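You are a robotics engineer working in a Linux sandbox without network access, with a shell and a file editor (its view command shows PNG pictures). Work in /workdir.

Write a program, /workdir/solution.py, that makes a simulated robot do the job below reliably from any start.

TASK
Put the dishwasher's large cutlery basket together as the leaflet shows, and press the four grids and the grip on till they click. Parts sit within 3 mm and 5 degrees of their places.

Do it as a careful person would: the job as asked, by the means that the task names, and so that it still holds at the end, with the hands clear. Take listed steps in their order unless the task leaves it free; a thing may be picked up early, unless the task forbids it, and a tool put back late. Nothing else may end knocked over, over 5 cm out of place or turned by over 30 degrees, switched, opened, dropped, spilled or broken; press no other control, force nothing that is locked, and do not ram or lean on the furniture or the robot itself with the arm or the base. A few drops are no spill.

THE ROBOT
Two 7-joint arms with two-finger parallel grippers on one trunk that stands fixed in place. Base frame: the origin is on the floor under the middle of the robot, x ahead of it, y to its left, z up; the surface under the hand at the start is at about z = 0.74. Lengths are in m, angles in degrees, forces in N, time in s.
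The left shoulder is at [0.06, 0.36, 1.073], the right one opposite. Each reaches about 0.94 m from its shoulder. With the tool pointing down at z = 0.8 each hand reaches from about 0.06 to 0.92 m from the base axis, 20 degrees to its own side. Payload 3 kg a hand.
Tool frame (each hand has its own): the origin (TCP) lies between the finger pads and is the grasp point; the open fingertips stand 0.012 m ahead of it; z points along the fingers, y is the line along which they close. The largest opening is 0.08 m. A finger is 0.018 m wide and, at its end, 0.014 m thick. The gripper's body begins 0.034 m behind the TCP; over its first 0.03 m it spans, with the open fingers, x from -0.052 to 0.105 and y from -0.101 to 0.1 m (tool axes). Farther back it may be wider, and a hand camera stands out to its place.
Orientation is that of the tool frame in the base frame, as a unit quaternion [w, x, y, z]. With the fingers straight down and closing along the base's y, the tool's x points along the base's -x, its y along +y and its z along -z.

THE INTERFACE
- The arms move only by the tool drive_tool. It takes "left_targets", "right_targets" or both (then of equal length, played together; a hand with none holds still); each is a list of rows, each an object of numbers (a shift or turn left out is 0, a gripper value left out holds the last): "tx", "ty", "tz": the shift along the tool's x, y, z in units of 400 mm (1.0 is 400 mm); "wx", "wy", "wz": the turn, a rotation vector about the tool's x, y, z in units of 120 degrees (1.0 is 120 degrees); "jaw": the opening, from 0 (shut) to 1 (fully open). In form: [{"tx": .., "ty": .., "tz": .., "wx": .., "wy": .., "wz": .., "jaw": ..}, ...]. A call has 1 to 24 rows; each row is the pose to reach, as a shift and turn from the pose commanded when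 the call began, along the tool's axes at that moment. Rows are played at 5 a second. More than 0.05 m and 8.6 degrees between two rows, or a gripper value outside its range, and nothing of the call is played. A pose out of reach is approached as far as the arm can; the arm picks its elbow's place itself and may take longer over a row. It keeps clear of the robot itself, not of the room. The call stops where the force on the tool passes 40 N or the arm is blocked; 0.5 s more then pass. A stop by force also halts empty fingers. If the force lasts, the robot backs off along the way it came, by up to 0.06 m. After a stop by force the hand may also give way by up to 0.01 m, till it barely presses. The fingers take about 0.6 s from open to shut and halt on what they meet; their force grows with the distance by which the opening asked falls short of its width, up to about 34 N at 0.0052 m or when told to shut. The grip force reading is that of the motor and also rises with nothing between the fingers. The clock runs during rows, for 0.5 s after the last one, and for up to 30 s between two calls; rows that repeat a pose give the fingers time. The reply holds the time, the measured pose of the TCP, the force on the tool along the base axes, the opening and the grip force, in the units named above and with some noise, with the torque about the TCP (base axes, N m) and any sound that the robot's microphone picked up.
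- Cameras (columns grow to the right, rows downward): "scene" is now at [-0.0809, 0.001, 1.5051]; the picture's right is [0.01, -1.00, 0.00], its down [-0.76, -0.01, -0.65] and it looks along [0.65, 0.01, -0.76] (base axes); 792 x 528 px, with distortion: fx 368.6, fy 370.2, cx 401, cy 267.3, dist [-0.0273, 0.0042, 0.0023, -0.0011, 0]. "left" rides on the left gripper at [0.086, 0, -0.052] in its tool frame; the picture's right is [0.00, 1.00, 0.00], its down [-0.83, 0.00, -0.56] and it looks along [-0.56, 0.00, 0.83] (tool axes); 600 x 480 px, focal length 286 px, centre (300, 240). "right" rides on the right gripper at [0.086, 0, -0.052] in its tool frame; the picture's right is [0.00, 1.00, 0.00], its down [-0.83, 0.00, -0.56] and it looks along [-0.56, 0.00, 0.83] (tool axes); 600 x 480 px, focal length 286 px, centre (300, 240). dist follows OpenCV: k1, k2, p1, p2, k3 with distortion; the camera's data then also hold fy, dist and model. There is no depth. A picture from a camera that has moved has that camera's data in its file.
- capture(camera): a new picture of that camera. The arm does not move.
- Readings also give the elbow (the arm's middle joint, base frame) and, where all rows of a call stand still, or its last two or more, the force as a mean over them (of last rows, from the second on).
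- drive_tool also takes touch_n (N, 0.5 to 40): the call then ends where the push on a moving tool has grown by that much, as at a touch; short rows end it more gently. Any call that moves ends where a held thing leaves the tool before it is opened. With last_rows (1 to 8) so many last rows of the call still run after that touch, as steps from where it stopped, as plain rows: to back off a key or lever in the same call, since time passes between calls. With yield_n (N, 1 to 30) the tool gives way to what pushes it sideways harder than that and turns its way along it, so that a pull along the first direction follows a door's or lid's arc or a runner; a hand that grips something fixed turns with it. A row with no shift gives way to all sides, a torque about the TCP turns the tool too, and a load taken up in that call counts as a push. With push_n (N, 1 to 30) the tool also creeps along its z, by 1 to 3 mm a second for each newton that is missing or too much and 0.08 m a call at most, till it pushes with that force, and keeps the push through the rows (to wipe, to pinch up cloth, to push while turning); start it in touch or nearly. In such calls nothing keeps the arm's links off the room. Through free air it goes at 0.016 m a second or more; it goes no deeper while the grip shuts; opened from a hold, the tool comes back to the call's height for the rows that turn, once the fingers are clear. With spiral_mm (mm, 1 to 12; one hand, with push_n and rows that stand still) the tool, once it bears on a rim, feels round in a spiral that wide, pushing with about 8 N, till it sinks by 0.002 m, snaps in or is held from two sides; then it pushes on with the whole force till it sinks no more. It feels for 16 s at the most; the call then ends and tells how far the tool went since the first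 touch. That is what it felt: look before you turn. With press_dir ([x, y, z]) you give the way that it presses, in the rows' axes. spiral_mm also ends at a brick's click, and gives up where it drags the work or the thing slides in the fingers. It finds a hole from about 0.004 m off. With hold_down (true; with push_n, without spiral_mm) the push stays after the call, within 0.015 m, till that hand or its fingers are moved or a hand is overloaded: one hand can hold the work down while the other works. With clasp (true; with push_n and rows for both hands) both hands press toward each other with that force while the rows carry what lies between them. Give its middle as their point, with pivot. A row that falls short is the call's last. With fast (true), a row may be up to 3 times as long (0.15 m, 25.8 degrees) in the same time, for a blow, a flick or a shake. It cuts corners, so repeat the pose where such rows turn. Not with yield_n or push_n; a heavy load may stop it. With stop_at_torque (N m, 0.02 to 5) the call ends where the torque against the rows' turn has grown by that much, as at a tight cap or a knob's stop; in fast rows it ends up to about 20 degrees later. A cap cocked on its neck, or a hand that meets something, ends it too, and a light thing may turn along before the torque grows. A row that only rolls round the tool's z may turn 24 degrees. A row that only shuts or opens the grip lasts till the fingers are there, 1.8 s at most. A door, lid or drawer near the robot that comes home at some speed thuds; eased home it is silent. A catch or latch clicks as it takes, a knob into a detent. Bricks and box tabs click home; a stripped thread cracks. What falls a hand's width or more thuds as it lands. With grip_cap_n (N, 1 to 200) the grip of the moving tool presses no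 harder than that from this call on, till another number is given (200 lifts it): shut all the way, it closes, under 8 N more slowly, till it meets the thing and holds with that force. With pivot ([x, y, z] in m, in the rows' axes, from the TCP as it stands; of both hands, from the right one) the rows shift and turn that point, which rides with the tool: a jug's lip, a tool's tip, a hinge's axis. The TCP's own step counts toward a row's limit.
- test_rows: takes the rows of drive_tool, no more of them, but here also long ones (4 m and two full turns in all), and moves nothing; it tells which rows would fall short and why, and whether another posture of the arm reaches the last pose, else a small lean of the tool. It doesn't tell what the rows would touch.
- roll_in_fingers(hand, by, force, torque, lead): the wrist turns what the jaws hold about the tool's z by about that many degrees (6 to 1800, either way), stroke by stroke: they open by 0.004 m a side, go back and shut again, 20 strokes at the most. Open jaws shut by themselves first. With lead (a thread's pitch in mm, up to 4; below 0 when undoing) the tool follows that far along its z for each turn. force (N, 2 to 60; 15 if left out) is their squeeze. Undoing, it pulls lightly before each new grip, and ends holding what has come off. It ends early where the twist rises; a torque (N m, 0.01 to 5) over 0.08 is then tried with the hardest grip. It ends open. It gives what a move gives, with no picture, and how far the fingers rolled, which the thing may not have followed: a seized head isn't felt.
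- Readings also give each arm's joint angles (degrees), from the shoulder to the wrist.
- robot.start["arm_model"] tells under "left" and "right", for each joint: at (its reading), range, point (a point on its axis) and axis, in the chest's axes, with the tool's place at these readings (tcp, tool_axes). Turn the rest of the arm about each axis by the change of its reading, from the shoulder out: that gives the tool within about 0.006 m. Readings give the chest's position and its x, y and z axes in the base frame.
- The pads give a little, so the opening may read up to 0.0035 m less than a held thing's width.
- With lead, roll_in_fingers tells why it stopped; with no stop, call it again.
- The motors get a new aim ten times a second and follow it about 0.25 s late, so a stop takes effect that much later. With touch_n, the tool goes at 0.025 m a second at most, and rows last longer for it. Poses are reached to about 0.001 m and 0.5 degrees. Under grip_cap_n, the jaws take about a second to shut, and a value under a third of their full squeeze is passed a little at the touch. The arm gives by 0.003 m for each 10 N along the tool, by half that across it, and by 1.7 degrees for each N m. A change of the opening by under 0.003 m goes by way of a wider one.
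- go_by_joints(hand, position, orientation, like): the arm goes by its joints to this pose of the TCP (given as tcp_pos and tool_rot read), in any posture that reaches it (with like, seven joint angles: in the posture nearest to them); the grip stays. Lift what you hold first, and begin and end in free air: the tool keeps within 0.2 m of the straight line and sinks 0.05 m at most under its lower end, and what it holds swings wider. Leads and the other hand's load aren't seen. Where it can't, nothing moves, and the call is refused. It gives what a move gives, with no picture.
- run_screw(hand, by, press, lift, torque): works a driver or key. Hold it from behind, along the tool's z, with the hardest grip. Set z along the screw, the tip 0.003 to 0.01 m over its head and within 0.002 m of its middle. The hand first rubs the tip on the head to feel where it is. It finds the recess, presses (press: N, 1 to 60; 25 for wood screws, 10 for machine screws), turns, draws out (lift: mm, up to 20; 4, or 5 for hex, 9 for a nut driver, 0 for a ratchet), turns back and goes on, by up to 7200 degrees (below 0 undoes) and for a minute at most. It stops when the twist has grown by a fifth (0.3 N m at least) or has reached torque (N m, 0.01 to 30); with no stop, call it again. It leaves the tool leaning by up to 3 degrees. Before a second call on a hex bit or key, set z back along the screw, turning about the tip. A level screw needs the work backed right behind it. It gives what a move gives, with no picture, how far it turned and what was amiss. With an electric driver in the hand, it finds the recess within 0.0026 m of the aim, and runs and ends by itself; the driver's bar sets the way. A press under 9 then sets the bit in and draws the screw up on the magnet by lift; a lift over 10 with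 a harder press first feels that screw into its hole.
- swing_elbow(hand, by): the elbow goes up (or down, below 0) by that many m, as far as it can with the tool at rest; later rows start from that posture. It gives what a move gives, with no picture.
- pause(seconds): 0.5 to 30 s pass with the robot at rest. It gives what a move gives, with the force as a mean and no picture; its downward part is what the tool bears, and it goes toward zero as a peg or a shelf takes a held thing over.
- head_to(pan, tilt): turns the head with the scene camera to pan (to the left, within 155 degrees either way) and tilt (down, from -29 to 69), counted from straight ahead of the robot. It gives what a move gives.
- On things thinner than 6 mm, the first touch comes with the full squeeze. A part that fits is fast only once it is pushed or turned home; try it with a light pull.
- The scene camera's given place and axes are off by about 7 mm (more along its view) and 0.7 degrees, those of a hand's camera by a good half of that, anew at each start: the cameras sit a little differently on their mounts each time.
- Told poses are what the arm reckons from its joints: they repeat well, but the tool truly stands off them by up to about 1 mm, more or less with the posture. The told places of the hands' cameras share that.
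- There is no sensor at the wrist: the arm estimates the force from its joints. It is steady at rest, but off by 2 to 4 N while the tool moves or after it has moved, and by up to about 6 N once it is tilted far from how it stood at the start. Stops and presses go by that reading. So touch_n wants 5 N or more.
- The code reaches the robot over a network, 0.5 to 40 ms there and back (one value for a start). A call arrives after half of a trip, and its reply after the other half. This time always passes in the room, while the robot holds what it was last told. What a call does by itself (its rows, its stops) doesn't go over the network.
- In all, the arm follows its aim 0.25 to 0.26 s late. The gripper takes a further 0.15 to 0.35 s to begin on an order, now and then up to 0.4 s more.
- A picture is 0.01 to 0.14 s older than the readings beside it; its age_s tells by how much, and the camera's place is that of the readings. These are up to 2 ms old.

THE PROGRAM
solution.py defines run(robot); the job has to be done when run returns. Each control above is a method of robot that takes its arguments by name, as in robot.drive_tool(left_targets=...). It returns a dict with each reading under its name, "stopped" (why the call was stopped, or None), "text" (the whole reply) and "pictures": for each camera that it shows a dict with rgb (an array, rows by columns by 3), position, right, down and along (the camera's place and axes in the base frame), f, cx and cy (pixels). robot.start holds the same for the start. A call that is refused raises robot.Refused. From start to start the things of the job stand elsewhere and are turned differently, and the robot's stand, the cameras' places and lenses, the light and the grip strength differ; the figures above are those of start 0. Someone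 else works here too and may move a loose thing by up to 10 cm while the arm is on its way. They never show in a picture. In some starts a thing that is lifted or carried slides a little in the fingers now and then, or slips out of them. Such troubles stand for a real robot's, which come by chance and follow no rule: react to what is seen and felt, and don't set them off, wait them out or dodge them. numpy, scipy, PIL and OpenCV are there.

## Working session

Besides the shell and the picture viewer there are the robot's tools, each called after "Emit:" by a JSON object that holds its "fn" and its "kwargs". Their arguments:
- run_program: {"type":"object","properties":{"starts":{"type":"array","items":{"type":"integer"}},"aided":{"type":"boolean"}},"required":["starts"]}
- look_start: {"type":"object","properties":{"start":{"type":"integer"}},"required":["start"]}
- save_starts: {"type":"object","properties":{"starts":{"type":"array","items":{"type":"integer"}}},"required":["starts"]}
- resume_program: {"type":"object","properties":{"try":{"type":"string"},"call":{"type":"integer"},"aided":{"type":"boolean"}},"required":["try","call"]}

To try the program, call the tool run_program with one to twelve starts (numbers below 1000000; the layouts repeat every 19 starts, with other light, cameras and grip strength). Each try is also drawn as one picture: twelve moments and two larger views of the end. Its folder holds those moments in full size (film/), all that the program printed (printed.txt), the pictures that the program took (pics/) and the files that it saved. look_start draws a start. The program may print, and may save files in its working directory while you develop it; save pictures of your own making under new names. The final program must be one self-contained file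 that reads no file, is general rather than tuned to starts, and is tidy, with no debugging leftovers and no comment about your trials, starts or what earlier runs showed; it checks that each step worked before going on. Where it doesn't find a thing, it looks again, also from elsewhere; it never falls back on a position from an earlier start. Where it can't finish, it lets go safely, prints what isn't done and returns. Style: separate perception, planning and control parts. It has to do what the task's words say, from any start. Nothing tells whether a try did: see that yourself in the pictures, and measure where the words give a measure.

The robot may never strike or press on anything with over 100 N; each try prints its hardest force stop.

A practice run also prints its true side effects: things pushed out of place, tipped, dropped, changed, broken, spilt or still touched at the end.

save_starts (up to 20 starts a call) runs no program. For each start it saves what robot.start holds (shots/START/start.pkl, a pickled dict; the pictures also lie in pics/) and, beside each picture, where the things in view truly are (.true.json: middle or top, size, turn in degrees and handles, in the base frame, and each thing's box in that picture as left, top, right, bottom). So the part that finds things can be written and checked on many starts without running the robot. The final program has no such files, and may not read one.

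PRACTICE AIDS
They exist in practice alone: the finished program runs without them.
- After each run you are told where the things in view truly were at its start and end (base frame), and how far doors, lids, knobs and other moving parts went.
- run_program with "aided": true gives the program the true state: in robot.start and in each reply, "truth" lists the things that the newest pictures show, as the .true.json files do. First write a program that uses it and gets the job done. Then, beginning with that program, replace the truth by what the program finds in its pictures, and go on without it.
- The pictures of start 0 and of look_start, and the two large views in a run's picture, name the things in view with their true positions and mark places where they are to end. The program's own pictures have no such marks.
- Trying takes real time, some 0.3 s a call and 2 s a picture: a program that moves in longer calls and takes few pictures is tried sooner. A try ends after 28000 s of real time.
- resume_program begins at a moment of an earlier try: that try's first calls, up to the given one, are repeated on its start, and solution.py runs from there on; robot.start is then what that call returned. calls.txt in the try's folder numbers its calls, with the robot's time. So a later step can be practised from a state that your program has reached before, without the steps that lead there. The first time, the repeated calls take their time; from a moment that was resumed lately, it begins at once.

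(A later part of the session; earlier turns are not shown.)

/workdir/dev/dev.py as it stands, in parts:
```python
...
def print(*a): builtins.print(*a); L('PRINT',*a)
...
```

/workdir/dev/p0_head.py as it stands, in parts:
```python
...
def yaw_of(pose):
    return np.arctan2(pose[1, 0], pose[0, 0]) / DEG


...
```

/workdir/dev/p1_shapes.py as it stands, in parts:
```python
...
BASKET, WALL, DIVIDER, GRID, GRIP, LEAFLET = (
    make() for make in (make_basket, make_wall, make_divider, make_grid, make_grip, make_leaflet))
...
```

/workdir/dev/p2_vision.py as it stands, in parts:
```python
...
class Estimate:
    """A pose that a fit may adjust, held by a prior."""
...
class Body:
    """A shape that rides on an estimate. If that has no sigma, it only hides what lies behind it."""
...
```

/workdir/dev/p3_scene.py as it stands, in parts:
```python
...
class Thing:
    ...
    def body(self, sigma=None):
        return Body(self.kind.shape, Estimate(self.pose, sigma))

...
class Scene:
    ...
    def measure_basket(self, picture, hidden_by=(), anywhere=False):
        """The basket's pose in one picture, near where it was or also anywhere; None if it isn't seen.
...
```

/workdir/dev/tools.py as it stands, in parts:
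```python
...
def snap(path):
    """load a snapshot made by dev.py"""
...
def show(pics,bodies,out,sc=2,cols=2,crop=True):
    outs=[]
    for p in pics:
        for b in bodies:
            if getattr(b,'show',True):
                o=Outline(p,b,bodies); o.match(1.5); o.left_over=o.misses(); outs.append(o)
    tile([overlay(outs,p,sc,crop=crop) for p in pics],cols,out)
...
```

```bash
cd /workdir/dev; head -24 ../runs/015_start33/log.txt | cut -c1-150; for r in 29 31 27 33 21 23; do grep -E "calibrate|measure_leaflet" ../runs/015_start$r/log.txt | cut -c1-170; done | grep -v leaflet; grep -h -A1 'offset_from' ../runs/015*/log.txt | grep offset | cut -c22-90 | paste - - -
```

```text
   2 l t=3 n=10 p=[ 379.7  520.  1080.1] y=15 l=0 F=[-1.  1. -2.] g=80.0  [-12.3, -35.5, -12.9, 150.3, -8.4, 64.9, -4.4]
   4 r t=6 n=13 p=[ 379.8 -519.7 1079.7] y=-15 l=0 F=[-0. -0. -0.] g=80.0  [-8.1, -36.5, -16.8, 150.5, -10.8, 64.9, -2.2]
   5 pic scene
  > detect 2.5s leaflet
        leaflet [838.6 141.9 741. ] yaw -89.5 lean 29.6 
      track leaflet [ 0.04 -0.1   0.01  0.02  0.    0.04] 1.00/1.00/180
  > measure_leaflet 3.6s leaflet [838.5 141.9 741.1] yaw -89.5 lean 29.5 
   7 r t=13 n=14 p=[ 448.1  -77.3 1063. ] y=20 l=10 F=[-1. -1. -0.] g=80.0 
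   8 pic right
      track basket [ 1.16 -0.64  4.91 -0.38 -0.09 -2.19] 0.65/0.65/317
      track basket [ 7.94  8.7  10.33  0.33  0.18  0.35] 0.54/0.54/297
      track basket [9.29 2.04 5.46 0.72 0.04 2.58] 0.92/0.92/370
      track basket [ 1.78  4.52 -8.35  0.09 -0.32 -2.63] 0.30/0.30/345
      track basket [-22.84 -16.36 -11.18   0.3    0.09   0.61] 0.33/0.33/71
   10 r t=34 n=15 p=[ 853.7 -288.7 1034.6] y=10 l=10 F=[-2. -1.  0.] g=80.0 
   11 pic right
   13 r t=36 n=9 p=[865.2 -57.4 936.3] y=-10 l=30 F=[-1. -1. -1.] g=80.0 
   14 pic right
   16 r t=38 n=5 p=[ 891.1 -158.7  925.6] y=10 l=20 F=[-1. -1. -1.] g=80.0 
   17 pic right
   19 r t=40 n=7 p=[ 924.4 -285.7  936.5] y=40 l=30 F=[-1. -1. -1.] g=80.0 
   20 pic right
      track basket [ 4.85  0.4  -5.   -0.17 -0.19  2.9 ] 0.16/0.16/158
      track basket [  7.29 -12.93   9.16   0.32  -0.09   2.34] 0.16/0.16/146
  > calibrate 8.2s True [-3.18 -4.63 12.26  0.04 -0.02  0.44] 0.73/0.69/3879 basket [754.6   6.4 740. ] yaw 97.3 lean 0.0 err [-0.4  0.4  0. ] 0.3
  > calibrate 8.9s True [0.64 2.95 0.9  0.24 0.12 0.01] 0.79/0.75/4041 basket [754.8   6.7 740. ] yaw 97.3 lean 0.0 err [-0.2  0.7  0. ] 0.3
  > calibrate 8.1s True [4.68 0.92 8.02 0.34 0.28 0.09] 0.86/0.82/4591 basket [749.9 207.5 740. ] yaw 112.2 lean 0.0 err [-0.1  0.5  0. ] 0.2
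  > calibrate 8.2s True [ 0.57 -1.15  0.43  0.21  0.28  0.14] 0.88/0.86/4421 basket [750.2 206.8 740. ] yaw 112.3 lean 0.0 err [ 0.2 -0.2  0. ] 0.3
  > calibrate 7.2s True [ 2.83  2.73 -0.33 -0.16 -0.06  0.22] 0.81/0.76/3772 basket [702.2 -67.5 740. ] yaw 99.3 lean 0.0 err [ 0.2 -0.5  0. ] 0.3
  > calibrate 8.3s True [ 1.74 -0.22  2.23  0.36  0.57  0.1 ] 0.80/0.75/4408 basket [701.8 -67.5 740. ] yaw 99.8 lean 0.0 err [-0.2 -0.5  0. ] 0.8
  > calibrate 9.9s False [0. 0. 0. 0. 0. 0.] 0.11/0.11/134 basket [1009.3 -138.   740. ] yaw 2.6 lean 0.0 err [ 364.3 -325.     0. ] -84.4
  > calibrate 17.9s True [-2.57 -1.94  3.93  0.47 -0.02  0.63] 0.75/0.66/4024 basket [644.8 187.5 740. ] yaw 86.7 lean 0.0 err [-0.2  0.5  0. ] -0.3
  > calibrate 8.1s True [ 3.04 -0.68 -4.2  -0.29 -0.24  0.23] 0.85/0.82/3980 basket [645.5 187.  740. ] yaw 87.1 lean 0.0 err [ 0.5 -0.   0. ] 0.1
  > calibrate 7.9s True [-0.97 -1.31  1.44 -0.26 -0.1  -0.3 ] 0.84/0.80/4380 basket [621.  -25.8 740. ] yaw 19.4 lean 0.0 err [ 1.  -0.8  0. ] 0.4
  > calibrate 8.5s True [-1.84 -0.34  5.32 -0.41  0.1   0.2 ] 0.87/0.85/4775 basket [619.6 -25.7 740. ] yaw 19.3 lean 0.0 err [-0.4 -0.7  0. ] 0.3
  > calibrate 7.9s True [-4.85 -1.13  8.34  0.04  0.19  0.27] 0.81/0.75/4122 basket [679.1 -13.7 740. ] yaw 94.7 lean 0.0 err [0.1 0.3 0. ] -0.3
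  > calibrate 8.4s True [ 2.41 -4.84 -2.3  -0.54 -0.15  0.34] 0.83/0.77/4224 basket [679.5 -14.6 740. ] yaw 95.0 lean 0.0 err [ 0.5 -0.6  0. ] -0.0
3.4s [ 0.05 -0.25  0.28 -0.29 -0.23 -0.05]	3.4s [-0.44 -0.19  0.81 -0.31  0.04 -0.16]	14.8s [ 0.04 -0.04  0.5  -0.22  0.15 -0.19]
3.7s [-0.3  -0.37  0.83 -0.31 -0.03  0.  ]	3.4s [-0.14  0.41  0.52  0.08 -0.04  0.15]	3.3s [ 0.34 -1.33  0.24 -0.7  -0.02 -0.  ]
3.6s [-0.04 -0.36  0.67 -0.21  0.26 -0.09]	3.3s [ 0.3  -0.09  0.88 -0.03 -0.12 -0.3 ]	3.1s [ 0.04 -0.67  1.11 -0.14  0.34 -0.56]
3.4s [ 0.37  0.13  1.09  0.03  0.06 -0.14]	3.3s [-0.32  0.93  0.06  0.31  0.02 -0.14]	12.0s [ 0.39  0.52 -0.98  0.42  0.33  0.22]
13.3s [ 1.04  0.45  1.91  0.2  -0.02 -0.08]	14.6s [-0.44  0.4   1.23  0.46  0.07  0.44]	11.6s [ 0.58 -0.58  1.29 -0.71  0.08 -0.07]
2.8s [ 0.77  0.19  0.39  0.22 -0.26  0.  ]	13.4s [ 0.2  -0.36  1.38  0.02 -0.02  0.4 ]	3.3s [-0.02 -0.78  1.14 -0.41  0.03 -0.22]
13.8s [ 0.95  0.24  1.64  0.03 -0.01  0.48]	13.4s [-0.08 -1.05  1.06 -0.44  0.4  -0.26]	3.1s [ 0.82  0.89  0.31  0.44 -0.19  0.05]
3.7s [ 0.32  0.02  0.42  0.09 -0.01 -0.21]	3.5s [ 0.26 -0.    0.52 -0.05 -0.02 -0.02]	3.3s [ 0.4  -0.43  0.76 -0.36  0.4   0.17]
3.3s [ 0.58 -0.34  0.72 -0.06  0.03  0.15]	3.0s [-0.11  0.11 -0.02 -0.03 -0.24  0.23]	13.7s [0.62 0.84 0.27 0.31 0.09 0.01]
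12.2s [ 0.86  0.07  2.43 -0.02  0.35  0.12]	2.9s [ 0.73  0.5   1.79  0.05  0.13 -0.44]	16.7s [-0.87  0.4  -1.6   0.32 -0.11  0.22]
2.9s [ 0.84 -0.29  1.98 -0.31  0.33  0.44]		
```

```bash
cd /workdir/dev; python3 - <<'E'
from tools import *
_,S,p=snap('015_start33/s008_measure_b')
r=S.measure_basket(p,anywhere=True); print(r[:3,3],yaw_of(r))
l=S.leaflet.body(); l.show=False
show([p],[Body(BASKET.shape,Estimate(r)),l],'b1',sc=2,crop=False)
E
```

```text
[ 1.01 -0.14  0.75] 2.57985585977223
```

View /workdir/pics/b1.png

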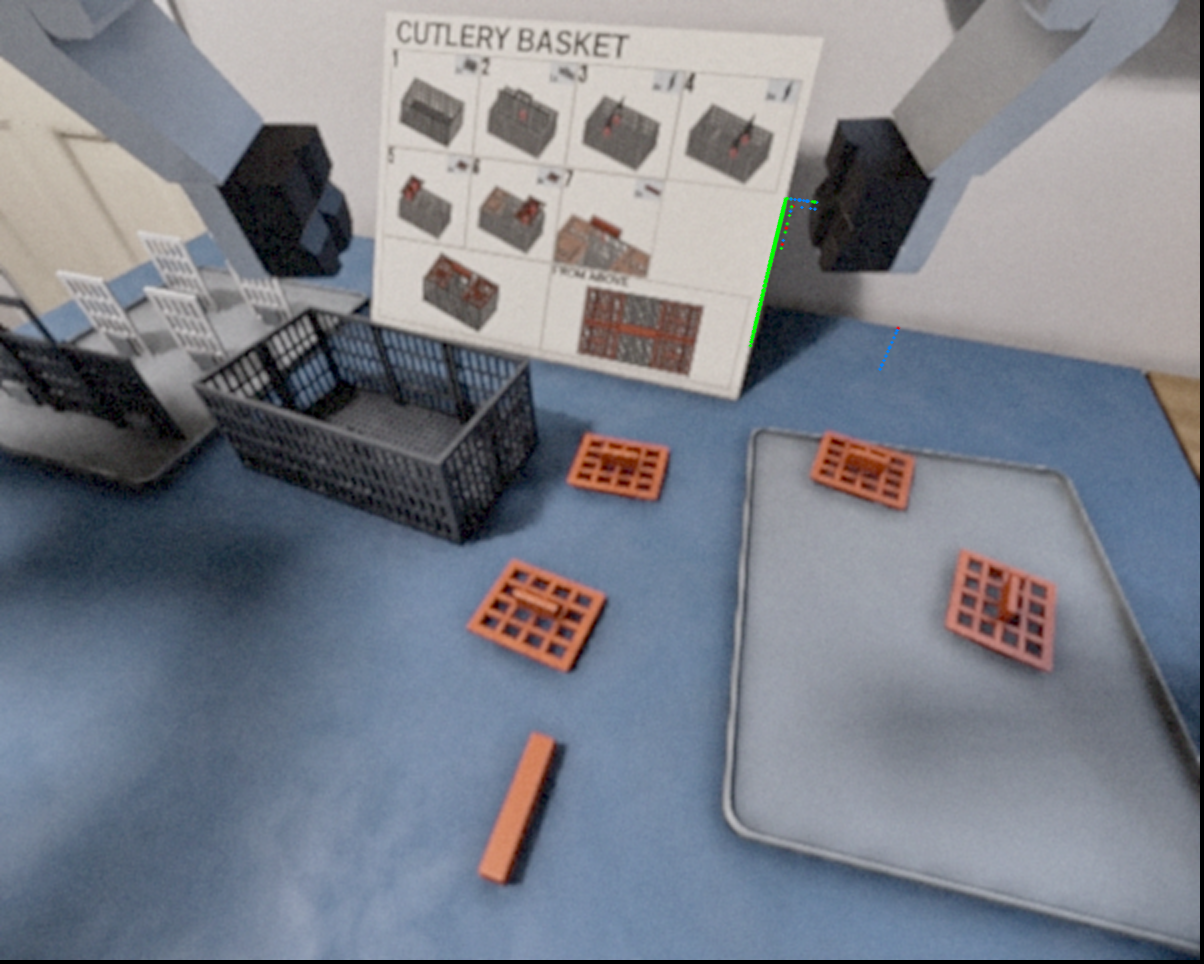

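```bash
cd /workdir/dev; wc -l p*.py dev.py tools.py; cat p0_head.py p1_shapes.py
```

```text
   70 p0_head.py
  167 p1_shapes.py
  408 p2_vision.py
  230 p3_scene.py
  232 p4_planning.py
  116 p5_control.py
  312 p6_job.py
   87 dev.py
  118 tools.py
 1740 total
import functools
import itertools

import cv2
import numpy as np
from scipy.ndimage import maximum_filter
from scipy.spatial import cKDTree
from scipy.spatial.transform import Rotation

MM = 0.001
DEG = np.pi / 180


# ======================================================================================
# Geometry: poses are 4 x 4 matrices, lengths in m, angles in degrees unless told otherwise
# ======================================================================================

def shift(x=0.0, y=0.0, z=0.0):
    pose = np.eye(4)
    pose[:3, 3] = x, y, z
    return pose


def turn(axis, degrees):
    pose = np.eye(4)
    pose[:3, :3] = Rotation.from_euler(axis, degrees, degrees=True).as_matrix()
    return pose


def inverse(pose):
    return np.linalg.inv(pose)


def apply(pose, points):
    return np.asarray(points) @ pose[:3, :3].T + pose[:3, 3]


def from_vector(vector):
    """The pose for a shift and a rotation vector (radians)."""
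    pose = shift(*vector[:3])
    pose[:3, :3] = Rotation.from_rotvec(vector[3:]).as_matrix()
    return pose


def to_vector(pose):
    return np.r_[pose[:3, 3], Rotation.from_matrix(pose[:3, :3]).as_rotvec()]


def apart(a, b):
    """Distance and angle between two poses."""
    vector = to_vector(inverse(a) @ b)
    return np.linalg.norm(vector[:3]), np.linalg.norm(vector[3:]) / DEG


def raised(pose, height):
    return shift(z=height) @ pose


def yaw_of(pose):
    return np.arctan2(pose[1, 0], pose[0, 0]) / DEG


def lean_of(pose):
    return np.arccos(np.clip(pose[2, 2], -1, 1)) / DEG


def spread(mm, degrees):
    """Standard deviations of a pose, along and about its own axes."""
    return np.r_[np.broadcast_to(mm, 3) * MM, np.broadcast_to(degrees, 3) * DEG]


# ======================================================================================
# The parts. Sizes in mm; each frame has x along the part and z up
# ======================================================================================

class Shape:
    """A union of boxes, with points sampled along its convex edges."""

    def __init__(self, boxes=(), tone=None, spacing=4.0, plain=(), lowest=-np.inf, top=np.inf):
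        """Boxes are (x0, x1, y0, y1, z0, z1); plain ones hide things but give no edge points.

        Edges count from the height `lowest` up, where they stand against the background; from the
        height `top` up they also count where they show by their shading alone.
        """
        self.boxes = np.sort(np.reshape(list(boxes) + list(plain), (-1, 3, 2)), axis=2).transpose(0, 2, 1) * MM
        self.bounds = np.array([self.boxes[:, 0].min(axis=0), self.boxes[:, 1].max(axis=0)])
        self.corners = np.array([corner for box in self.boxes for corner in itertools.product(*box.T)])
        self.tone = tone
        points, tangents, faces = [np.zeros((0, 3))], [np.zeros((0, 3))], [np.zeros((0, 2, 3))]
        for box, axis, i, j in itertools.product(self.boxes[:len(boxes)], range(3), (0, 1), (0, 1)):
            u, v = (axis + 1) % 3, (axis + 2) % 3
            length = box[1, axis] - box[0, axis]
            count = max(1, round(length / (spacing * MM)))
            line = np.zeros((count, 3))
            line[:, axis] = box[0, axis] + (np.arange(count) + 0.5) * length / count
            line[:, u], line[:, v] = box[i, u], box[j, v]
            first, second, along = np.eye(3)[u] * (2 * i - 1), np.eye(3)[v] * (2 * j - 1), np.eye(3)[axis]
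            line = line[line[:, 2] >= lowest * MM]
            for a, b, c in itertools.product((-1, 1), (-1, 1), (-6, 6)):
                if (a, b) != (-1, -1):
                    line = line[self.distance(line + 0.1 * MM * (a * first + b * second + c * along)) > 0]
            points.append(line)
            tangents.append(np.tile(along, (len(line), 1)))
            faces.append(np.tile([first, second], (len(line), 1, 1)))
        self.points, self.tangents, self.faces = map(np.concatenate, (points, tangents, faces))
        self.creases = self.points[:, 2] >= top * MM
        self.outward = self.faces.sum(axis=1)
        self.outward[self.creases & (self.outward[:, 2] > 0), 2] = 0

    def distance(self, points):
        """How far each point is from the shape; 0 inside it."""
        gaps = np.maximum(np.maximum(self.boxes[:, 0] - points[:, None], points[:, None] - self.boxes[:, 1]), 0)
        return np.sqrt(np.min(np.sum(gaps ** 2, axis=2), axis=1))

    def skin(self, spacing):
        """Points all over the boxes' faces."""
        faces = []
        for low, high in self.boxes:
            ticks = [np.linspace(a, b, int(np.ceil((b - a) / spacing)) + 1) for a, b in zip(low, high)]
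            block = np.stack(np.meshgrid(*ticks), axis=-1).reshape(-1, 3)
            faces.append(block[np.any((block == low) | (block == high), axis=1)])
        return np.concatenate(faces)


def bars(low, high, windows, border, bar=3.0):
    """Spans of the frame and the bars of a row of equal windows."""
    first, last = np.broadcast_to(border, 2)
    pitch = (high - low - first - last + bar) / windows
    inner = [low + first + k * pitch for k in range(1, windows)]
    return [(low, low + first)] + [(end - bar, end) for end in inner] + [(high - last, high)]


def lattice(xs, ys, zs):
    """Boxes of a panel with windows, from its bars' spans along each axis (one span: its thickness)."""
    spans = [xs, ys, zs]
    whole = [(each[0][0], each[-1][1]) for each in spans]
    return [sum(whole[:axis] + [span] + whole[axis + 1:], ())
            for axis in range(3) if len(spans[axis]) > 1 for span in spans[axis]]


def mirrored(boxes):
    """The boxes with their mirror images in x and in y."""
    images = {tuple(np.sort(np.reshape(box, (3, 2)) * [[x], [y], [1]]).ravel())
              for box in boxes for x in (1, -1) for y in (1, -1)}
    return sorted(images)


class Kind:
    """A sort of thing: its detailed shape, a plain hull to search and to steer by, and how it is fitted.

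    A picture has to bear out `least` of its edge points for it to count as found. `tips` is the height on the part that the fingertips reach down to, `widths` what they close on (along
    its y and, where they can, its x), and `depth` how far it travels from its first touch to its seat.
    """

    def __init__(self, name, shape, hull, least, tips=0.0, widths=(), depth=0.0, clicks=False):
        self.name, self.shape, self.hull, self.least, self.clicks = name, shape, hull, least, clicks
        self.tips, self.widths, self.depth = tips * MM, np.multiply(widths, MM), depth * MM
        self.sure = 0.7 if shape.tone == "orange" else 0.45     # the share of its edges that a picture must bear out
        self.middle = hull.bounds.mean(axis=0)
        self.skin = hull.skin(8 * MM)


def make_basket():
    rows = bars(0, 92, 4, (9, 6.8), 2.6)
    side = lattice(bars(-112, 112, 24, 6.1, 2.6), [(61, 64)], rows)
    end = lattice([(109, 112)], bars(-61, 61, 13, 5.8, 2.6), rows)
    floor = [(-109, 109, -61, 61, 0, 4)]
    ribs = [(31.7, 35, 56, 61, 4, 91.9), (39, 42.3, 56, 61, 4, 91.9), (104, 109, 2.5, 5.8, 4, 91.9)]
    shape = Shape(mirrored(side + end), "dark", 5, floor + mirrored(ribs), lowest=20, top=91)
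    return Kind("basket", shape, Shape([(-112, 112, -64, 64, 0, 92)], "dark", 9), 250)


def make_wall():
    panel = lattice(bars(-108.5, 108.5, 23, 6, 2.8), [(-2, 2)], bars(0, 88, 4, 6, 2.8))
    handle = [(24.5, 31.5, -2.4, 2.4, 88, 118), (-31.5, 31.5, -2.4, 2.4, 118, 128)]
    ribs = [(31.7, 35, -7, 7, 0, 87.9), (39, 42.3, -7, 7, 0, 87.9)]
    shape = Shape(panel + mirrored(handle), "dark", 4, mirrored(ribs), top=87)
    hull = Shape([(-108.5, 108.5, -2, 2, 0, 88)] + mirrored(handle), "dark", 8)
    return Kind("handle wall", shape, hull, 180, tips=112, widths=[4], depth=88)


def make_divider():
    panel = lattice(bars(-29.1, 29.1, 5, 6.2, 3.4), [(-1.55, 1.55)], bars(0, 88, 4, (5.5, 6.2), 3.4))
    hull = Shape([(-29.1, 29.1, -1.5, 1.5, 0, 88)], "white", 5)
    return Kind("divider", Shape(panel, "white", 3, top=0), hull, 90, tips=72, widths=[3], depth=88)


def make_grid():
    plate = lattice(bars(-37, 37, 4, 5, 3.1), bars(-30.5, 30.5, 4, 5, 3.1), [(8, 11)])
    fin = [(-15, 15, -2.5, 2.5, 11, 25)]
    skirts = mirrored([(31.5, 34, -12, 12, 0, 8), (-15.5, 15.5, 25.5, 28, 0, 8)])
    shape = Shape(plate, "orange", 2.5, fin + skirts, lowest=10.9, top=10.9)
    hull = Shape([(-37, 37, -30.5, 30.5, 8, 11)], "orange", 5, fin + [(-32, 32, -26, 26, 0, 8)])
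    return Kind("grid", shape, hull, 90, tips=14, widths=[5, 30], depth=8, clicks=True)


def make_grip():
    block = [(-36.3, 36.3, -7, 7, 0, 16)]
    shape, hull = Shape(block, "orange", 1.5), Shape(block, "orange", 3)
    return Kind("grip", shape, hull, 50, tips=4.5, widths=[14, 72.6], depth=10, clicks=True)


def make_leaflet():
    """Its board, which leans back; the frame's z runs up along it."""
    board = [(-210, 210, 0, 2, 0, 301)]
    return Kind("leaflet", Shape(board, "white", 8), Shape(board, "white", 15), 40)


BASKET, WALL, DIVIDER, GRID, GRIP, LEAFLET = (
    make() for make in (make_basket, make_wall, make_divider, make_grid, make_grip, make_leaflet))

TABLE = 0.74
TRAY_FLOOR = 4 * MM
TALLEST = 0.14              # nothing but the leaflet stands higher above the table
LEAFLET_LEAN = turn("x", -30)

# The leaflet's steps: each part with its seat in the basket's frame
STEPS = [(WALL, shift(z=4 * MM)),
         *[(DIVIDER, shift(x * 37 * MM, y * 31.5 * MM, 4 * MM) @ turn("z", 90)) for x in (-1, 1) for y in (-1, 1)],
         *[(GRID, shift(x * 73.8 * MM, y * 31.5 * MM, 84 * MM)) for x in (-1, 1) for y in (-1, 1)],
         (GRIP, shift(z=122 * MM))]

# The hand in the tool's frame
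CAMERA = shift(0.0866, 0, -0.052) @ turn("y", -34.18) @ turn("z", 90)
PALM = Shape(plain=[(-32, 32, -103, 103, -105, -35), (-52, 60, -30, 30, -120, -55), (60, 108, -22, 22, -90, -32),
                    (-65, 65, -65, 65, -300, -120)])
KNUCKLES = Shape(plain=[(-34, 34, -103, 103, -60, -33)])      # what the hand's own camera sees of the palm
WIDE = 0.08


@functools.lru_cache(maxsize=64)
def fingers(gap):
    """The two fingers in the tool's frame, a little larger than they are."""
    inner = gap / MM / 2 - 1.5
    boxes = [(-11, 11, inner, inner + 18, -14, 13), (-14, 14, inner + 4, inner + 30, -45, -14)]
    return Shape(plain=mirrored(boxes))
```

```bash
cd /workdir/dev; cat p2_vision.py
```

```text
# ======================================================================================
# Perception: fitting the models' edges to pictures
# ======================================================================================

TONES = {"orange": (1, -0.5, -0.5), "dark": (0, -0.3, -0.7), "white": (0.6, 0.4, 0)}
CONTRAST = {"orange": 35.0, "dark": 18.0, "white": 30.0, "busy": 13.0, None: 25.0}
PATCH = 20      # pixels; over so small a patch a part stands out from its background in one way


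class Estimate:
    """A pose that a fit may adjust, held by a prior."""

    def __init__(self, pose, sigma=None):
        self.pose = self.prior = pose
        self.sigma = sigma
        self.error = sigma      # standard deviations after a fit


class Body:
    """A shape that rides on an estimate. If that has no sigma, it only hides what lies behind it."""

    def __init__(self, shape, estimate):
        self.shape, self.estimate = shape, estimate
        self.support = 0.0      # share of its visible edge points that the pictures bear out
        self.weakest = 0.0      # that share in the picture that agrees least
        self.count = 0          # their number

    @property
    def pose(self):
        return self.estimate.pose

    @property
    def merit(self):
        return self.support * self.count


class Picture:
    """A camera picture with its told pose, the camera's mounting error and the arm's own."""

    def __init__(self, data, mount, blinds=()):
        self.rgb = data["rgb"]
        self.focal = np.array([data["f"], data.get("fy", data["f"])])
        self.centre = np.array([data["cx"], data["cy"]]) - 0.5
        self.dist = np.asarray(data.get("dist", np.zeros(5)), float)
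        self.told = shift(*data["position"])
        axes = np.c_[data["right"], data["down"], data["along"]]
        self.told[:3, :3] = Rotation.from_matrix(axes).as_matrix()
        self.mount = mount
        self.sway = Estimate(np.eye(4))
        self.blinds = list(blinds)
        self._layers = {}

    @property
    def pose(self):
        return self.told @ self.sway.pose @ self.mount.pose

    def shift_view(self, seen, true):
        """Set the arm's error so that a thing that was seen at one pose shows at another."""
        self.sway.pose = inverse(self.told) @ true @ inverse(seen) @ self.told @ self.sway.pose

    def project(self, points):
        """Pixels of points in the base frame, and whether they lie in the picture."""
        local = apply(inverse(self.pose), points)
        depth = np.maximum(local[:, 2:], 1e-4)
        flat = local[:, :2] / depth
        if self.dist.any():
            k1, k2, p1, p2, _ = self.dist
            x, y = flat.T
            r2 = np.minimum(x * x + y * y, 3.0)
            gain = 1 + k1 * r2 + k2 * r2 * r2
            flat = np.c_[x * gain + 2 * p1 * x * y + p2 * (r2 + 2 * x * x),
                         y * gain + p1 * (r2 + 2 * y * y) + 2 * p2 * x * y]
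        pixels = flat * self.focal + self.centre
        limit = np.array(self.rgb.shape[1::-1]) - 5
        return pixels, (local[:, 2] > 0.01) & np.all((pixels > 4) & (pixels < limit), axis=1)

    def layer(self, tone, blur=0.6):
        """The picture as one channel in which things of that tone are bright; for no tone, in colour."""
        if (tone, blur) not in self._layers:
            mixed = self._busyness() if tone == "busy" else self.rgb.astype(np.float32)
            mixed = mixed @ np.float32(TONES[tone]) if tone in TONES else mixed
            self._layers[tone, blur] = cv2.GaussianBlur(mixed, (0, 0), blur)
        return self._layers[tone, blur]

    def _busyness(self):
        """From 0 on plain surfaces to 40 on lattices."""
        shade = np.log(self.layer("white") + 20)
        ripple = np.abs(shade - cv2.GaussianBlur(shade, (0, 0), 1.5))
        ripple = cv2.morphologyEx(ripple, cv2.MORPH_CLOSE, np.ones((5, 5)))
        return np.minimum(500 * cv2.morphologyEx(ripple, cv2.MORPH_OPEN, np.ones((7, 7))), 40)


def sample(image, pixels, method=cv2.INTER_CUBIC):
    """Values of an image at an array of sub-pixel places."""
    pixels = pixels.astype(np.float32)
    return cv2.remap(image, pixels[..., 0], pixels[..., 1], method, borderMode=cv2.BORDER_REPLICATE)


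def contrasts(picture, tone, pixels, normals, width):
    """The steps in tone or colour across edge points, inward, levelling off at 1."""
    layer, across = picture.layer(tone, max(0.6, round(1.2 * width) / 2 * (width > 1))), normals * max(width, 1.0)
    steps = sample(layer, pixels - across, cv2.INTER_LINEAR) - sample(layer, pixels + across, cv2.INTER_LINEAR)
    steps = steps.reshape(*pixels.shape[:2], -1) / CONTRAST[tone]
    return steps / np.sqrt(1 + np.einsum("snc,snc->sn", steps, steps))[..., None]


def ray_hits(body, eye, points):
    """For the rays from the eye through the points: is the body met before them, and behind them?"""
    back = inverse(body.pose)
    origin = apply(back, eye).astype(np.float32)
    rays = (apply(back, points) - origin).astype(np.float32)
    slopes = 1 / np.where(np.abs(rays) < 1e-9, np.float32(1e-9), rays)

    def spans(boxes, slopes):
        enter, leave = 0, np.inf
        for axis in range(3):
            low = slopes[:, axis, None] * (boxes[:, 0, axis] - origin[axis])
            high = slopes[:, axis, None] * (boxes[:, 1, axis] - origin[axis])
            enter, leave = np.maximum(enter, np.minimum(low, high)), np.minimum(leave, np.maximum(low, high))
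        return enter, enter < leave

    before, behind = np.zeros((2, len(points)), bool)
    near = np.flatnonzero(spans(body.shape.bounds[None].astype(np.float32), slopes)[1])
    enter, hit = spans(body.shape.boxes.astype(np.float32), slopes[near])
    before[near] = np.any(hit & (enter < 1), axis=1)
    behind[near] = np.any(hit & (enter >= 1), axis=1)
    return before, behind


class Outline:
    """The edge points of a body that a picture can show."""

    def __init__(self, picture, body, others):
        self.picture, self.body = picture, body
        shape, eye = body.shape, picture.pose[:3, 3]
        sight = apply(inverse(body.pose), eye) - shape.points
        sight /= np.linalg.norm(sight, axis=1, keepdims=True)
        facing = np.einsum("nkj,nj->nk", shape.faces, sight)
        rim = facing.min(axis=1) <= 0
        pixels, inside = picture.project(apply(body.pose, shape.points))
        lengthwise = np.abs(np.sum(shape.tangents * sight, axis=1)) > 0.97
        index = np.flatnonzero(inside & (facing.max(axis=1) > 0) & ~lengthwise & (rim | shape.creases))
        probes = apply(body.pose, shape.points[index] + 0.1 * MM * shape.faces[index].sum(axis=1))
        hidden, backed = ray_hits(body, eye, probes)
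        for other in itertools.chain(others, picture.blinds):
            if other is not body:
                before, behind = ray_hits(other, eye, probes)
                hidden |= before
                backed |= behind & (other.shape.tone == shape.tone)
        keep = ~hidden & (shape.creases[index] | ~backed)
        self.index, self.free = index[keep], ((rim[index] & ~backed) | (shape.tone == "orange"))[keep]
        self.locate()
        self.room = self._room()
        sorts = np.c_[self.pixels // PATCH, shape.outward[self.index] * shape.creases[self.index, None], self.free]
        self.patches = np.unique(sorts, axis=0, return_inverse=True)[1].ravel()

    def locate(self):
        """Project the points, with the normals that lead out of the body in the picture."""
        shape, pose = self.body.shape, self.body.pose
        points = shape.points[self.index]
        self.pixels = self.picture.project(apply(pose, points))[0]
        along = self.picture.project(apply(pose, points + MM * shape.tangents[self.index]))[0] - self.pixels
        out = self.picture.project(apply(pose, points + MM * shape.outward[self.index]))[0] - self.pixels
        normals = np.c_[along[:, 1], -along[:, 0]] / np.linalg.norm(along, axis=1, keepdims=True)
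        self.normals = normals * np.where(np.sum(normals * out, axis=1) < 0, -1, 1)[:, None]

    def _room(self):
        """How far one may look from each point without meeting a like edge; 0 where edges merge."""
        room = np.where(self.free, np.inf, 2.0)
        if len(room):
            i, j = cKDTree(self.pixels).query_pairs(12, output_type="ndarray").T
            i, j = np.r_[i, j], np.r_[j, i]
            gap = np.abs(np.sum((self.pixels[j] - self.pixels[i]) * self.normals[i], axis=1))
            alike = np.sum(self.normals[i] * self.normals[j], axis=1)
            rival = (gap > 0.5) & (alike > 0.9) & self.free[j] & self.free[i]
            np.minimum.at(room, i[rival], np.maximum(0.6 * gap[rival], 2.0))
            merged = (gap > 0.3) & (gap < 2.0) & (np.abs(alike) > 0.97) & (self.free[j] | ~self.free[i])
            room[i[merged]] = 0
        return room

    def _hues(self):
        """For each point, the mix of colours in which the body is brighter than what lies next to it there."""
        if self.body.shape.tone == "orange":
            return np.tile(TONES["orange"], (len(self.index), 1))
        sums = np.zeros((len(self.index), 3))
        np.add.at(sums, self.patches, contrasts(self.picture, None, self.pixels[None], self.normals, 1.0)[0])
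        return (0.7 * sums / (np.linalg.norm(sums, axis=1, keepdims=True) + 0.1))[self.patches]

    def match(self, reach):
        """Look along each normal for the edge. Sets where it was found and how much it counts."""
        self.locate()
        self.found, self.weights = self.pixels, np.zeros(len(self.index))
        if not len(self.index):
            return
        steps = np.arange(-reach - 1.0, reach + 1.01, 0.5)
        places = self.pixels[:, None] + steps[None, :, None] * self.normals[:, None]
        profile = np.einsum("nsc,nc->ns", sample(self.picture.layer(None), places), self._hues())
        slope = profile[:, :-2] - profile[:, 2:]
        left, middle, right = slope[:, :-2], slope[:, 1:-1], slope[:, 2:]
        peaks = (middle >= left) & (middle > right) & (middle > 0)
        merit = np.where(peaks, middle * np.exp(-0.5 * (steps[2:-2] / (0.7 * reach)) ** 2), 0)
        rows, best = np.arange(len(merit)), merit.argmax(axis=1)
        left, middle, right = left[rows, best], middle[rows, best], right[rows, best]
        fine = 0.25 * (left - right) / np.minimum(left - 2 * middle + right, -1e-6)
        self.found = self.pixels + (steps[2:-2][best] + np.clip(fine, -0.5, 0.5))[:, None] * self.normals
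        usable = (merit[rows, best] > 0) & (self.room >= reach)
        self.weights = np.where(usable, np.clip((middle - 1.0) / 5.0, 0, 1), 0)

    def misses(self):
        """Distances in pixels from the projected edges out to the found ones."""
        points = apply(self.body.pose, self.body.shape.points[self.index])
        return np.sum((self.found - self.picture.project(points)[0]) * self.normals, axis=1)

    def slopes(self):
        """How the projected edges move with the body, the camera's mount and the arm's sway."""
        picture, points = self.picture, self.body.shape.points[self.index]
        to_camera = inverse(picture.pose) @ self.body.estimate.pose
        local = apply(to_camera, points)
        gain = self.normals * picture.focal / local[:, 2:]
        pull = np.c_[gain, -np.sum(gain * local[:, :2], axis=1) / local[:, 2]]
        on_body, on_arm = pull @ to_camera[:3, :3], pull @ picture.mount.pose[:3, :3].T
        return [(self.body.estimate, np.c_[on_body, np.cross(points, on_body)]),
                (picture.mount, -np.c_[pull, np.cross(local, pull)]),
                (picture.sway, -np.c_[on_arm, np.cross(apply(picture.mount.pose, local), on_arm)])]


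EDGE_NOISE = 0.6    # pixels; more than the true scatter, as neighbouring points err alike


def fit(pictures, bodies, reaches=(2, 2, 2, 1.5, 1.5)):
    """Adjust every estimate that has a sigma until the bodies' edges meet those in the pictures."""
    fitted = [body for body in bodies if body.estimate.sigma is not None]
    free = [body.estimate for body in fitted] + [e for picture in pictures for e in (picture.sway, picture.mount)]
    slots = {}
    for estimate in free:
        if estimate.sigma is not None and estimate not in slots:
            slots[estimate] = np.arange(6) + 6 * len(slots)
    size = 6 * len(slots) + len(pictures) * len(fitted)
    swell = np.zeros(size - 6 * len(slots))     # the blur makes bright things look larger
    for stage, reach in enumerate(reaches):
        if stage in (0, len(reaches) - 2):
            outlines = [Outline(picture, body, bodies) for picture in pictures for body in fitted]
        for outline in outlines:
            outline.match(reach)
        for _ in range(3):
            normal, push = np.zeros((size, size)), np.zeros(size)
            for number, outline in enumerate(outlines):
                miss = outline.misses() - swell[number] * outline.free
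                weights = outline.weights / (1 + (miss / (0.25 * reach)) ** 2) ** 2 / EDGE_NOISE ** 2
                parts = [(slots[owner], slope) for owner, slope in outline.slopes() if owner in slots]
                parts.append(([6 * len(slots) + number], outline.free[:, None]))
                columns, slope = np.concatenate([p[0] for p in parts]), np.hstack([p[1] for p in parts])
                normal[np.ix_(columns, columns)] += slope.T @ (slope * weights[:, None])
                push[columns] += slope.T @ (miss * weights)
            sigma = np.concatenate([estimate.sigma for estimate in slots] + [np.full(len(swell), 0.3)])
            strain = np.concatenate([to_vector(inverse(e.prior) @ e.pose) for e in slots] + [swell])
            normal += np.diag(sigma ** -2.0)
            step = np.linalg.solve(normal, push - strain / sigma ** 2)
            for estimate, columns in slots.items():
                estimate.pose = estimate.pose @ from_vector(step[columns])
            swell += step[6 * len(slots):]
    errors = np.sqrt(np.diag(np.linalg.inv(normal)))
    for outline, amount in zip(outlines, swell):
        outline.left_over = outline.misses() - amount * outline.free
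        outline.good = (np.abs(outline.left_over) < 0.6) & (outline.weights > 0.2)
    for body in fitted:
        good = [outline.good[outline.room > 0] for outline in outlines if outline.body is body]
        body.count = int(sum(map(np.sum, good)))
        body.support = body.count / max(sum(map(len, good)), 1)
        body.weakest = min((each.mean() for each in good if len(each) >= 20), default=0.0)
    for estimate, columns in slots.items():
        estimate.error = errors[columns]
    return outlines


# --------------------------------------------------------------------------------------
# Searching: trying a shape at many places and turns on a level
# --------------------------------------------------------------------------------------

def outline_scores(picture, shape, pose, shifts, step, others, tone):
    """How well a shape's edges show at each of some shifts of a pose, in a tone or in any colours."""
    outline = Outline(picture, Body(shape, Estimate(pose)), others)
    chosen = np.flatnonzero((outline.room > 0) & (outline.free | (tone is None)))
    thinning = 1 + len(chosen) // (250 if tone else 800)
    chosen = chosen[np.argsort(outline.patches[chosen], kind="stable")][::thinning]
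    if len(chosen) < 12:
        return np.zeros(len(shifts))
    to_camera = inverse(picture.pose)
    local = np.float32(apply(to_camera @ pose, shape.points[outline.index[chosen]]))
    width = 0.7 * step * picture.focal[0] / np.linalg.norm(local.mean(axis=0))
    local = local + np.float32(shifts @ to_camera[:3, :3].T)[:, None]
    pixels = local[..., :2] / np.maximum(local[..., 2:], 0.01) * np.float32(picture.focal) + np.float32(picture.centre)
    steps = contrasts(picture, tone, pixels, np.float32(outline.normals[chosen]), width)
    if tone is None:
        patches = np.add.reduceat(steps, np.flatnonzero(np.diff(outline.patches[chosen], prepend=-1)), axis=1)
        steps = np.linalg.norm(patches, axis=2, keepdims=True)
    return steps.sum(axis=(1, 2)) / (len(chosen) + 10)


def scan(picture, shape, pose, frame, radius, step, turns, others=(), tone=None, heights=(0,)):
    """Try a pose's shifts along a frame's axes and turns about its z. Returns the peaks of the score, best first."""
    ticks = np.arange(-radius, radius + step / 2, step)
    grid = np.stack(np.meshgrid(ticks, ticks, heights), axis=-1) @ frame[:3, :3].T
    results = []
    for angle in turns:
        turned = frame @ turn("z", angle) @ inverse(frame) @ pose
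        scores = outline_scores(picture, shape, turned, grid.reshape(-1, 3), step, others, tone).reshape(grid.shape[:3])
        peaks = (scores == maximum_filter(scores, 3)) & (scores > 0)
        results += [(scores[peaks][k], shift(*grid[peaks][k]) @ turned) for k in np.argsort(-scores[peaks])[:2]]
    return sorted(results, key=lambda result: -result[0])


def upright_at(pose):
    """The frame in which a thing on the table shifts and turns."""
    return shift(*pose[:3, 3])


def likely_poses(picture, kind, pose, others, radius, angle, frame=None, heights=(0,)):
    """The poses within a radius and an angle of a rough one at which a picture shows the most of a thing."""
    count = int(np.ceil(angle * DEG * np.linalg.norm(np.ptp(kind.hull.bounds, axis=0)) / (5 * MM)))
    peaks = scan(picture, kind.shape, pose, upright_at(pose) if frame is None else frame, radius, 1.25 * MM,
                 np.linspace(-angle, angle, 2 * count + 1), others, "orange" if kind.clicks else None, heights)
    return distinct([found for _, found in peaks[:20]], 3 * MM, 3)


def fitted_from(pictures, kind, pose, sigma, others):
    body = Body(kind.shape, Estimate(pose, sigma))
    fit(pictures, [body, *others], (6, 4, 3, 2, 1.5) if kind.clicks else (2, 2, 2, 1.5, 1.5))
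    return body


def distinct(poses, distance, angle):
    """The poses that differ from those before them."""
    kept = []
    for pose in poses:
        if all(np.any(np.greater(apart(pose, other), (distance, angle))) for other in kept):
            kept.append(pose)
    return kept


def track(pictures, kind, pose, sigma, others, frame=None, heights=(0,)):
    """Fit a thing that is either where it was thought to be, or up to some 2 cm and 20 degrees from there."""
    def best():
        return max(bodies, key=lambda body: body.merit * (1.05 if body is bodies[0] else 1.0))

    starts, bodies = [pose], []
    for radius, angle in ((7.5 * MM, 4), (20 * MM, 8 if kind is BASKET else 20)):
        for picture in pictures:
            starts += likely_poses(picture, kind, pose, others, radius, angle, frame, heights)[:3]
        starts = distinct(starts, MM, 1)
        bodies += [fitted_from(pictures, kind, start, sigma, others) for start in starts[len(bodies):]]
        heights = (best().pose[2, 3] - pose[2, 3],) if len(heights) > 1 else heights
    return best()


def screened(picture, points, hulls):
    """Which points are hidden behind any of the hulls?"""
    points = np.atleast_2d(points)
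    return np.any([ray_hits(hull, picture.pose[:3, 3], points)[0] for hull in hulls] + [np.zeros(len(points))], axis=0)


def search(picture, kind, rest, centres, yaws, radius, count, hulls, tone):
    """The likeliest poses of a thing that rests like `rest` within a radius of any of the centres."""
    results, chosen = [], []
    thin = np.ptp(kind.hull.bounds, axis=0) < 6 * MM      # seen edge-on, a plate looks like any line
    for x, y in centres:
        sight = apply(shift(x, y) @ rest, kind.middle) - picture.pose[:3, 3]
        sight /= np.linalg.norm(sight)
        turns = [yaw for yaw in yaws if np.all(np.abs(sight @ (turn("z", yaw) @ rest)[:3, :3])[thin] > 0.25)]
        results += scan(picture, kind.hull, shift(x, y) @ rest, shift(x, y), radius, 5 * MM, turns, tone=tone)
    for score, pose in sorted(results, key=lambda result: -result[0]):
        if score < 0.15 or len(chosen) == count:
            break
        if (all(np.linalg.norm((pose - other)[:3, 3]) > 0.02 for other in chosen)
                and not screened(picture, apply(pose, kind.middle), hulls)[0]):
            chosen.append(pose)
    return chosen


def busy_cells(picture, cells, height, hulls):
    """The cells of the table, 0.1 m wide, over which a lattice shows at that height."""
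    ticks = np.linspace(-0.045, 0.045, 7)
    spread_out = np.array([(x, y, TABLE + height) for x in ticks for y in ticks])
    chosen = []
    for cell in cells:
        points = spread_out + np.r_[cell, 0]
        pixels, inside = picture.project(points)
        busy = sample(picture.layer("busy", 3), pixels[None], cv2.INTER_LINEAR)[0] > 13
        if np.any(busy & inside & ~screened(picture, points, hulls)):
            chosen.append(cell)
    return chosen


def orange_spots(picture):
    """Middles of the orange patches in a picture, taken to lie on the table."""
    colour = cv2.GaussianBlur(picture.rgb.astype(np.float32), (0, 0), 0.8)
    redness = colour @ np.float32((1, -1, 0)) / (colour.sum(axis=2) + 30)
    mask = cv2.morphologyEx((redness > 0.17).astype(np.uint8), cv2.MORPH_CLOSE, np.ones((5, 5)))
    _, _, stats, middles = cv2.connectedComponentsWithStats(mask)
    spots = []
    for area, middle in zip(stats[1:, cv2.CC_STAT_AREA], middles[1:]):
        ray = picture.pose[:3, :3] @ np.r_[(middle - picture.centre) / picture.focal, 1]
        depth = (TABLE + 0.012 - picture.pose[2, 3]) / min(ray[2], -0.01)
        if area * (depth / picture.focal[0]) ** 2 > 2e-4 and depth < 1.2:
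            spots.append((picture.pose[:3, 3] + depth * ray)[:2])
    return spots
```

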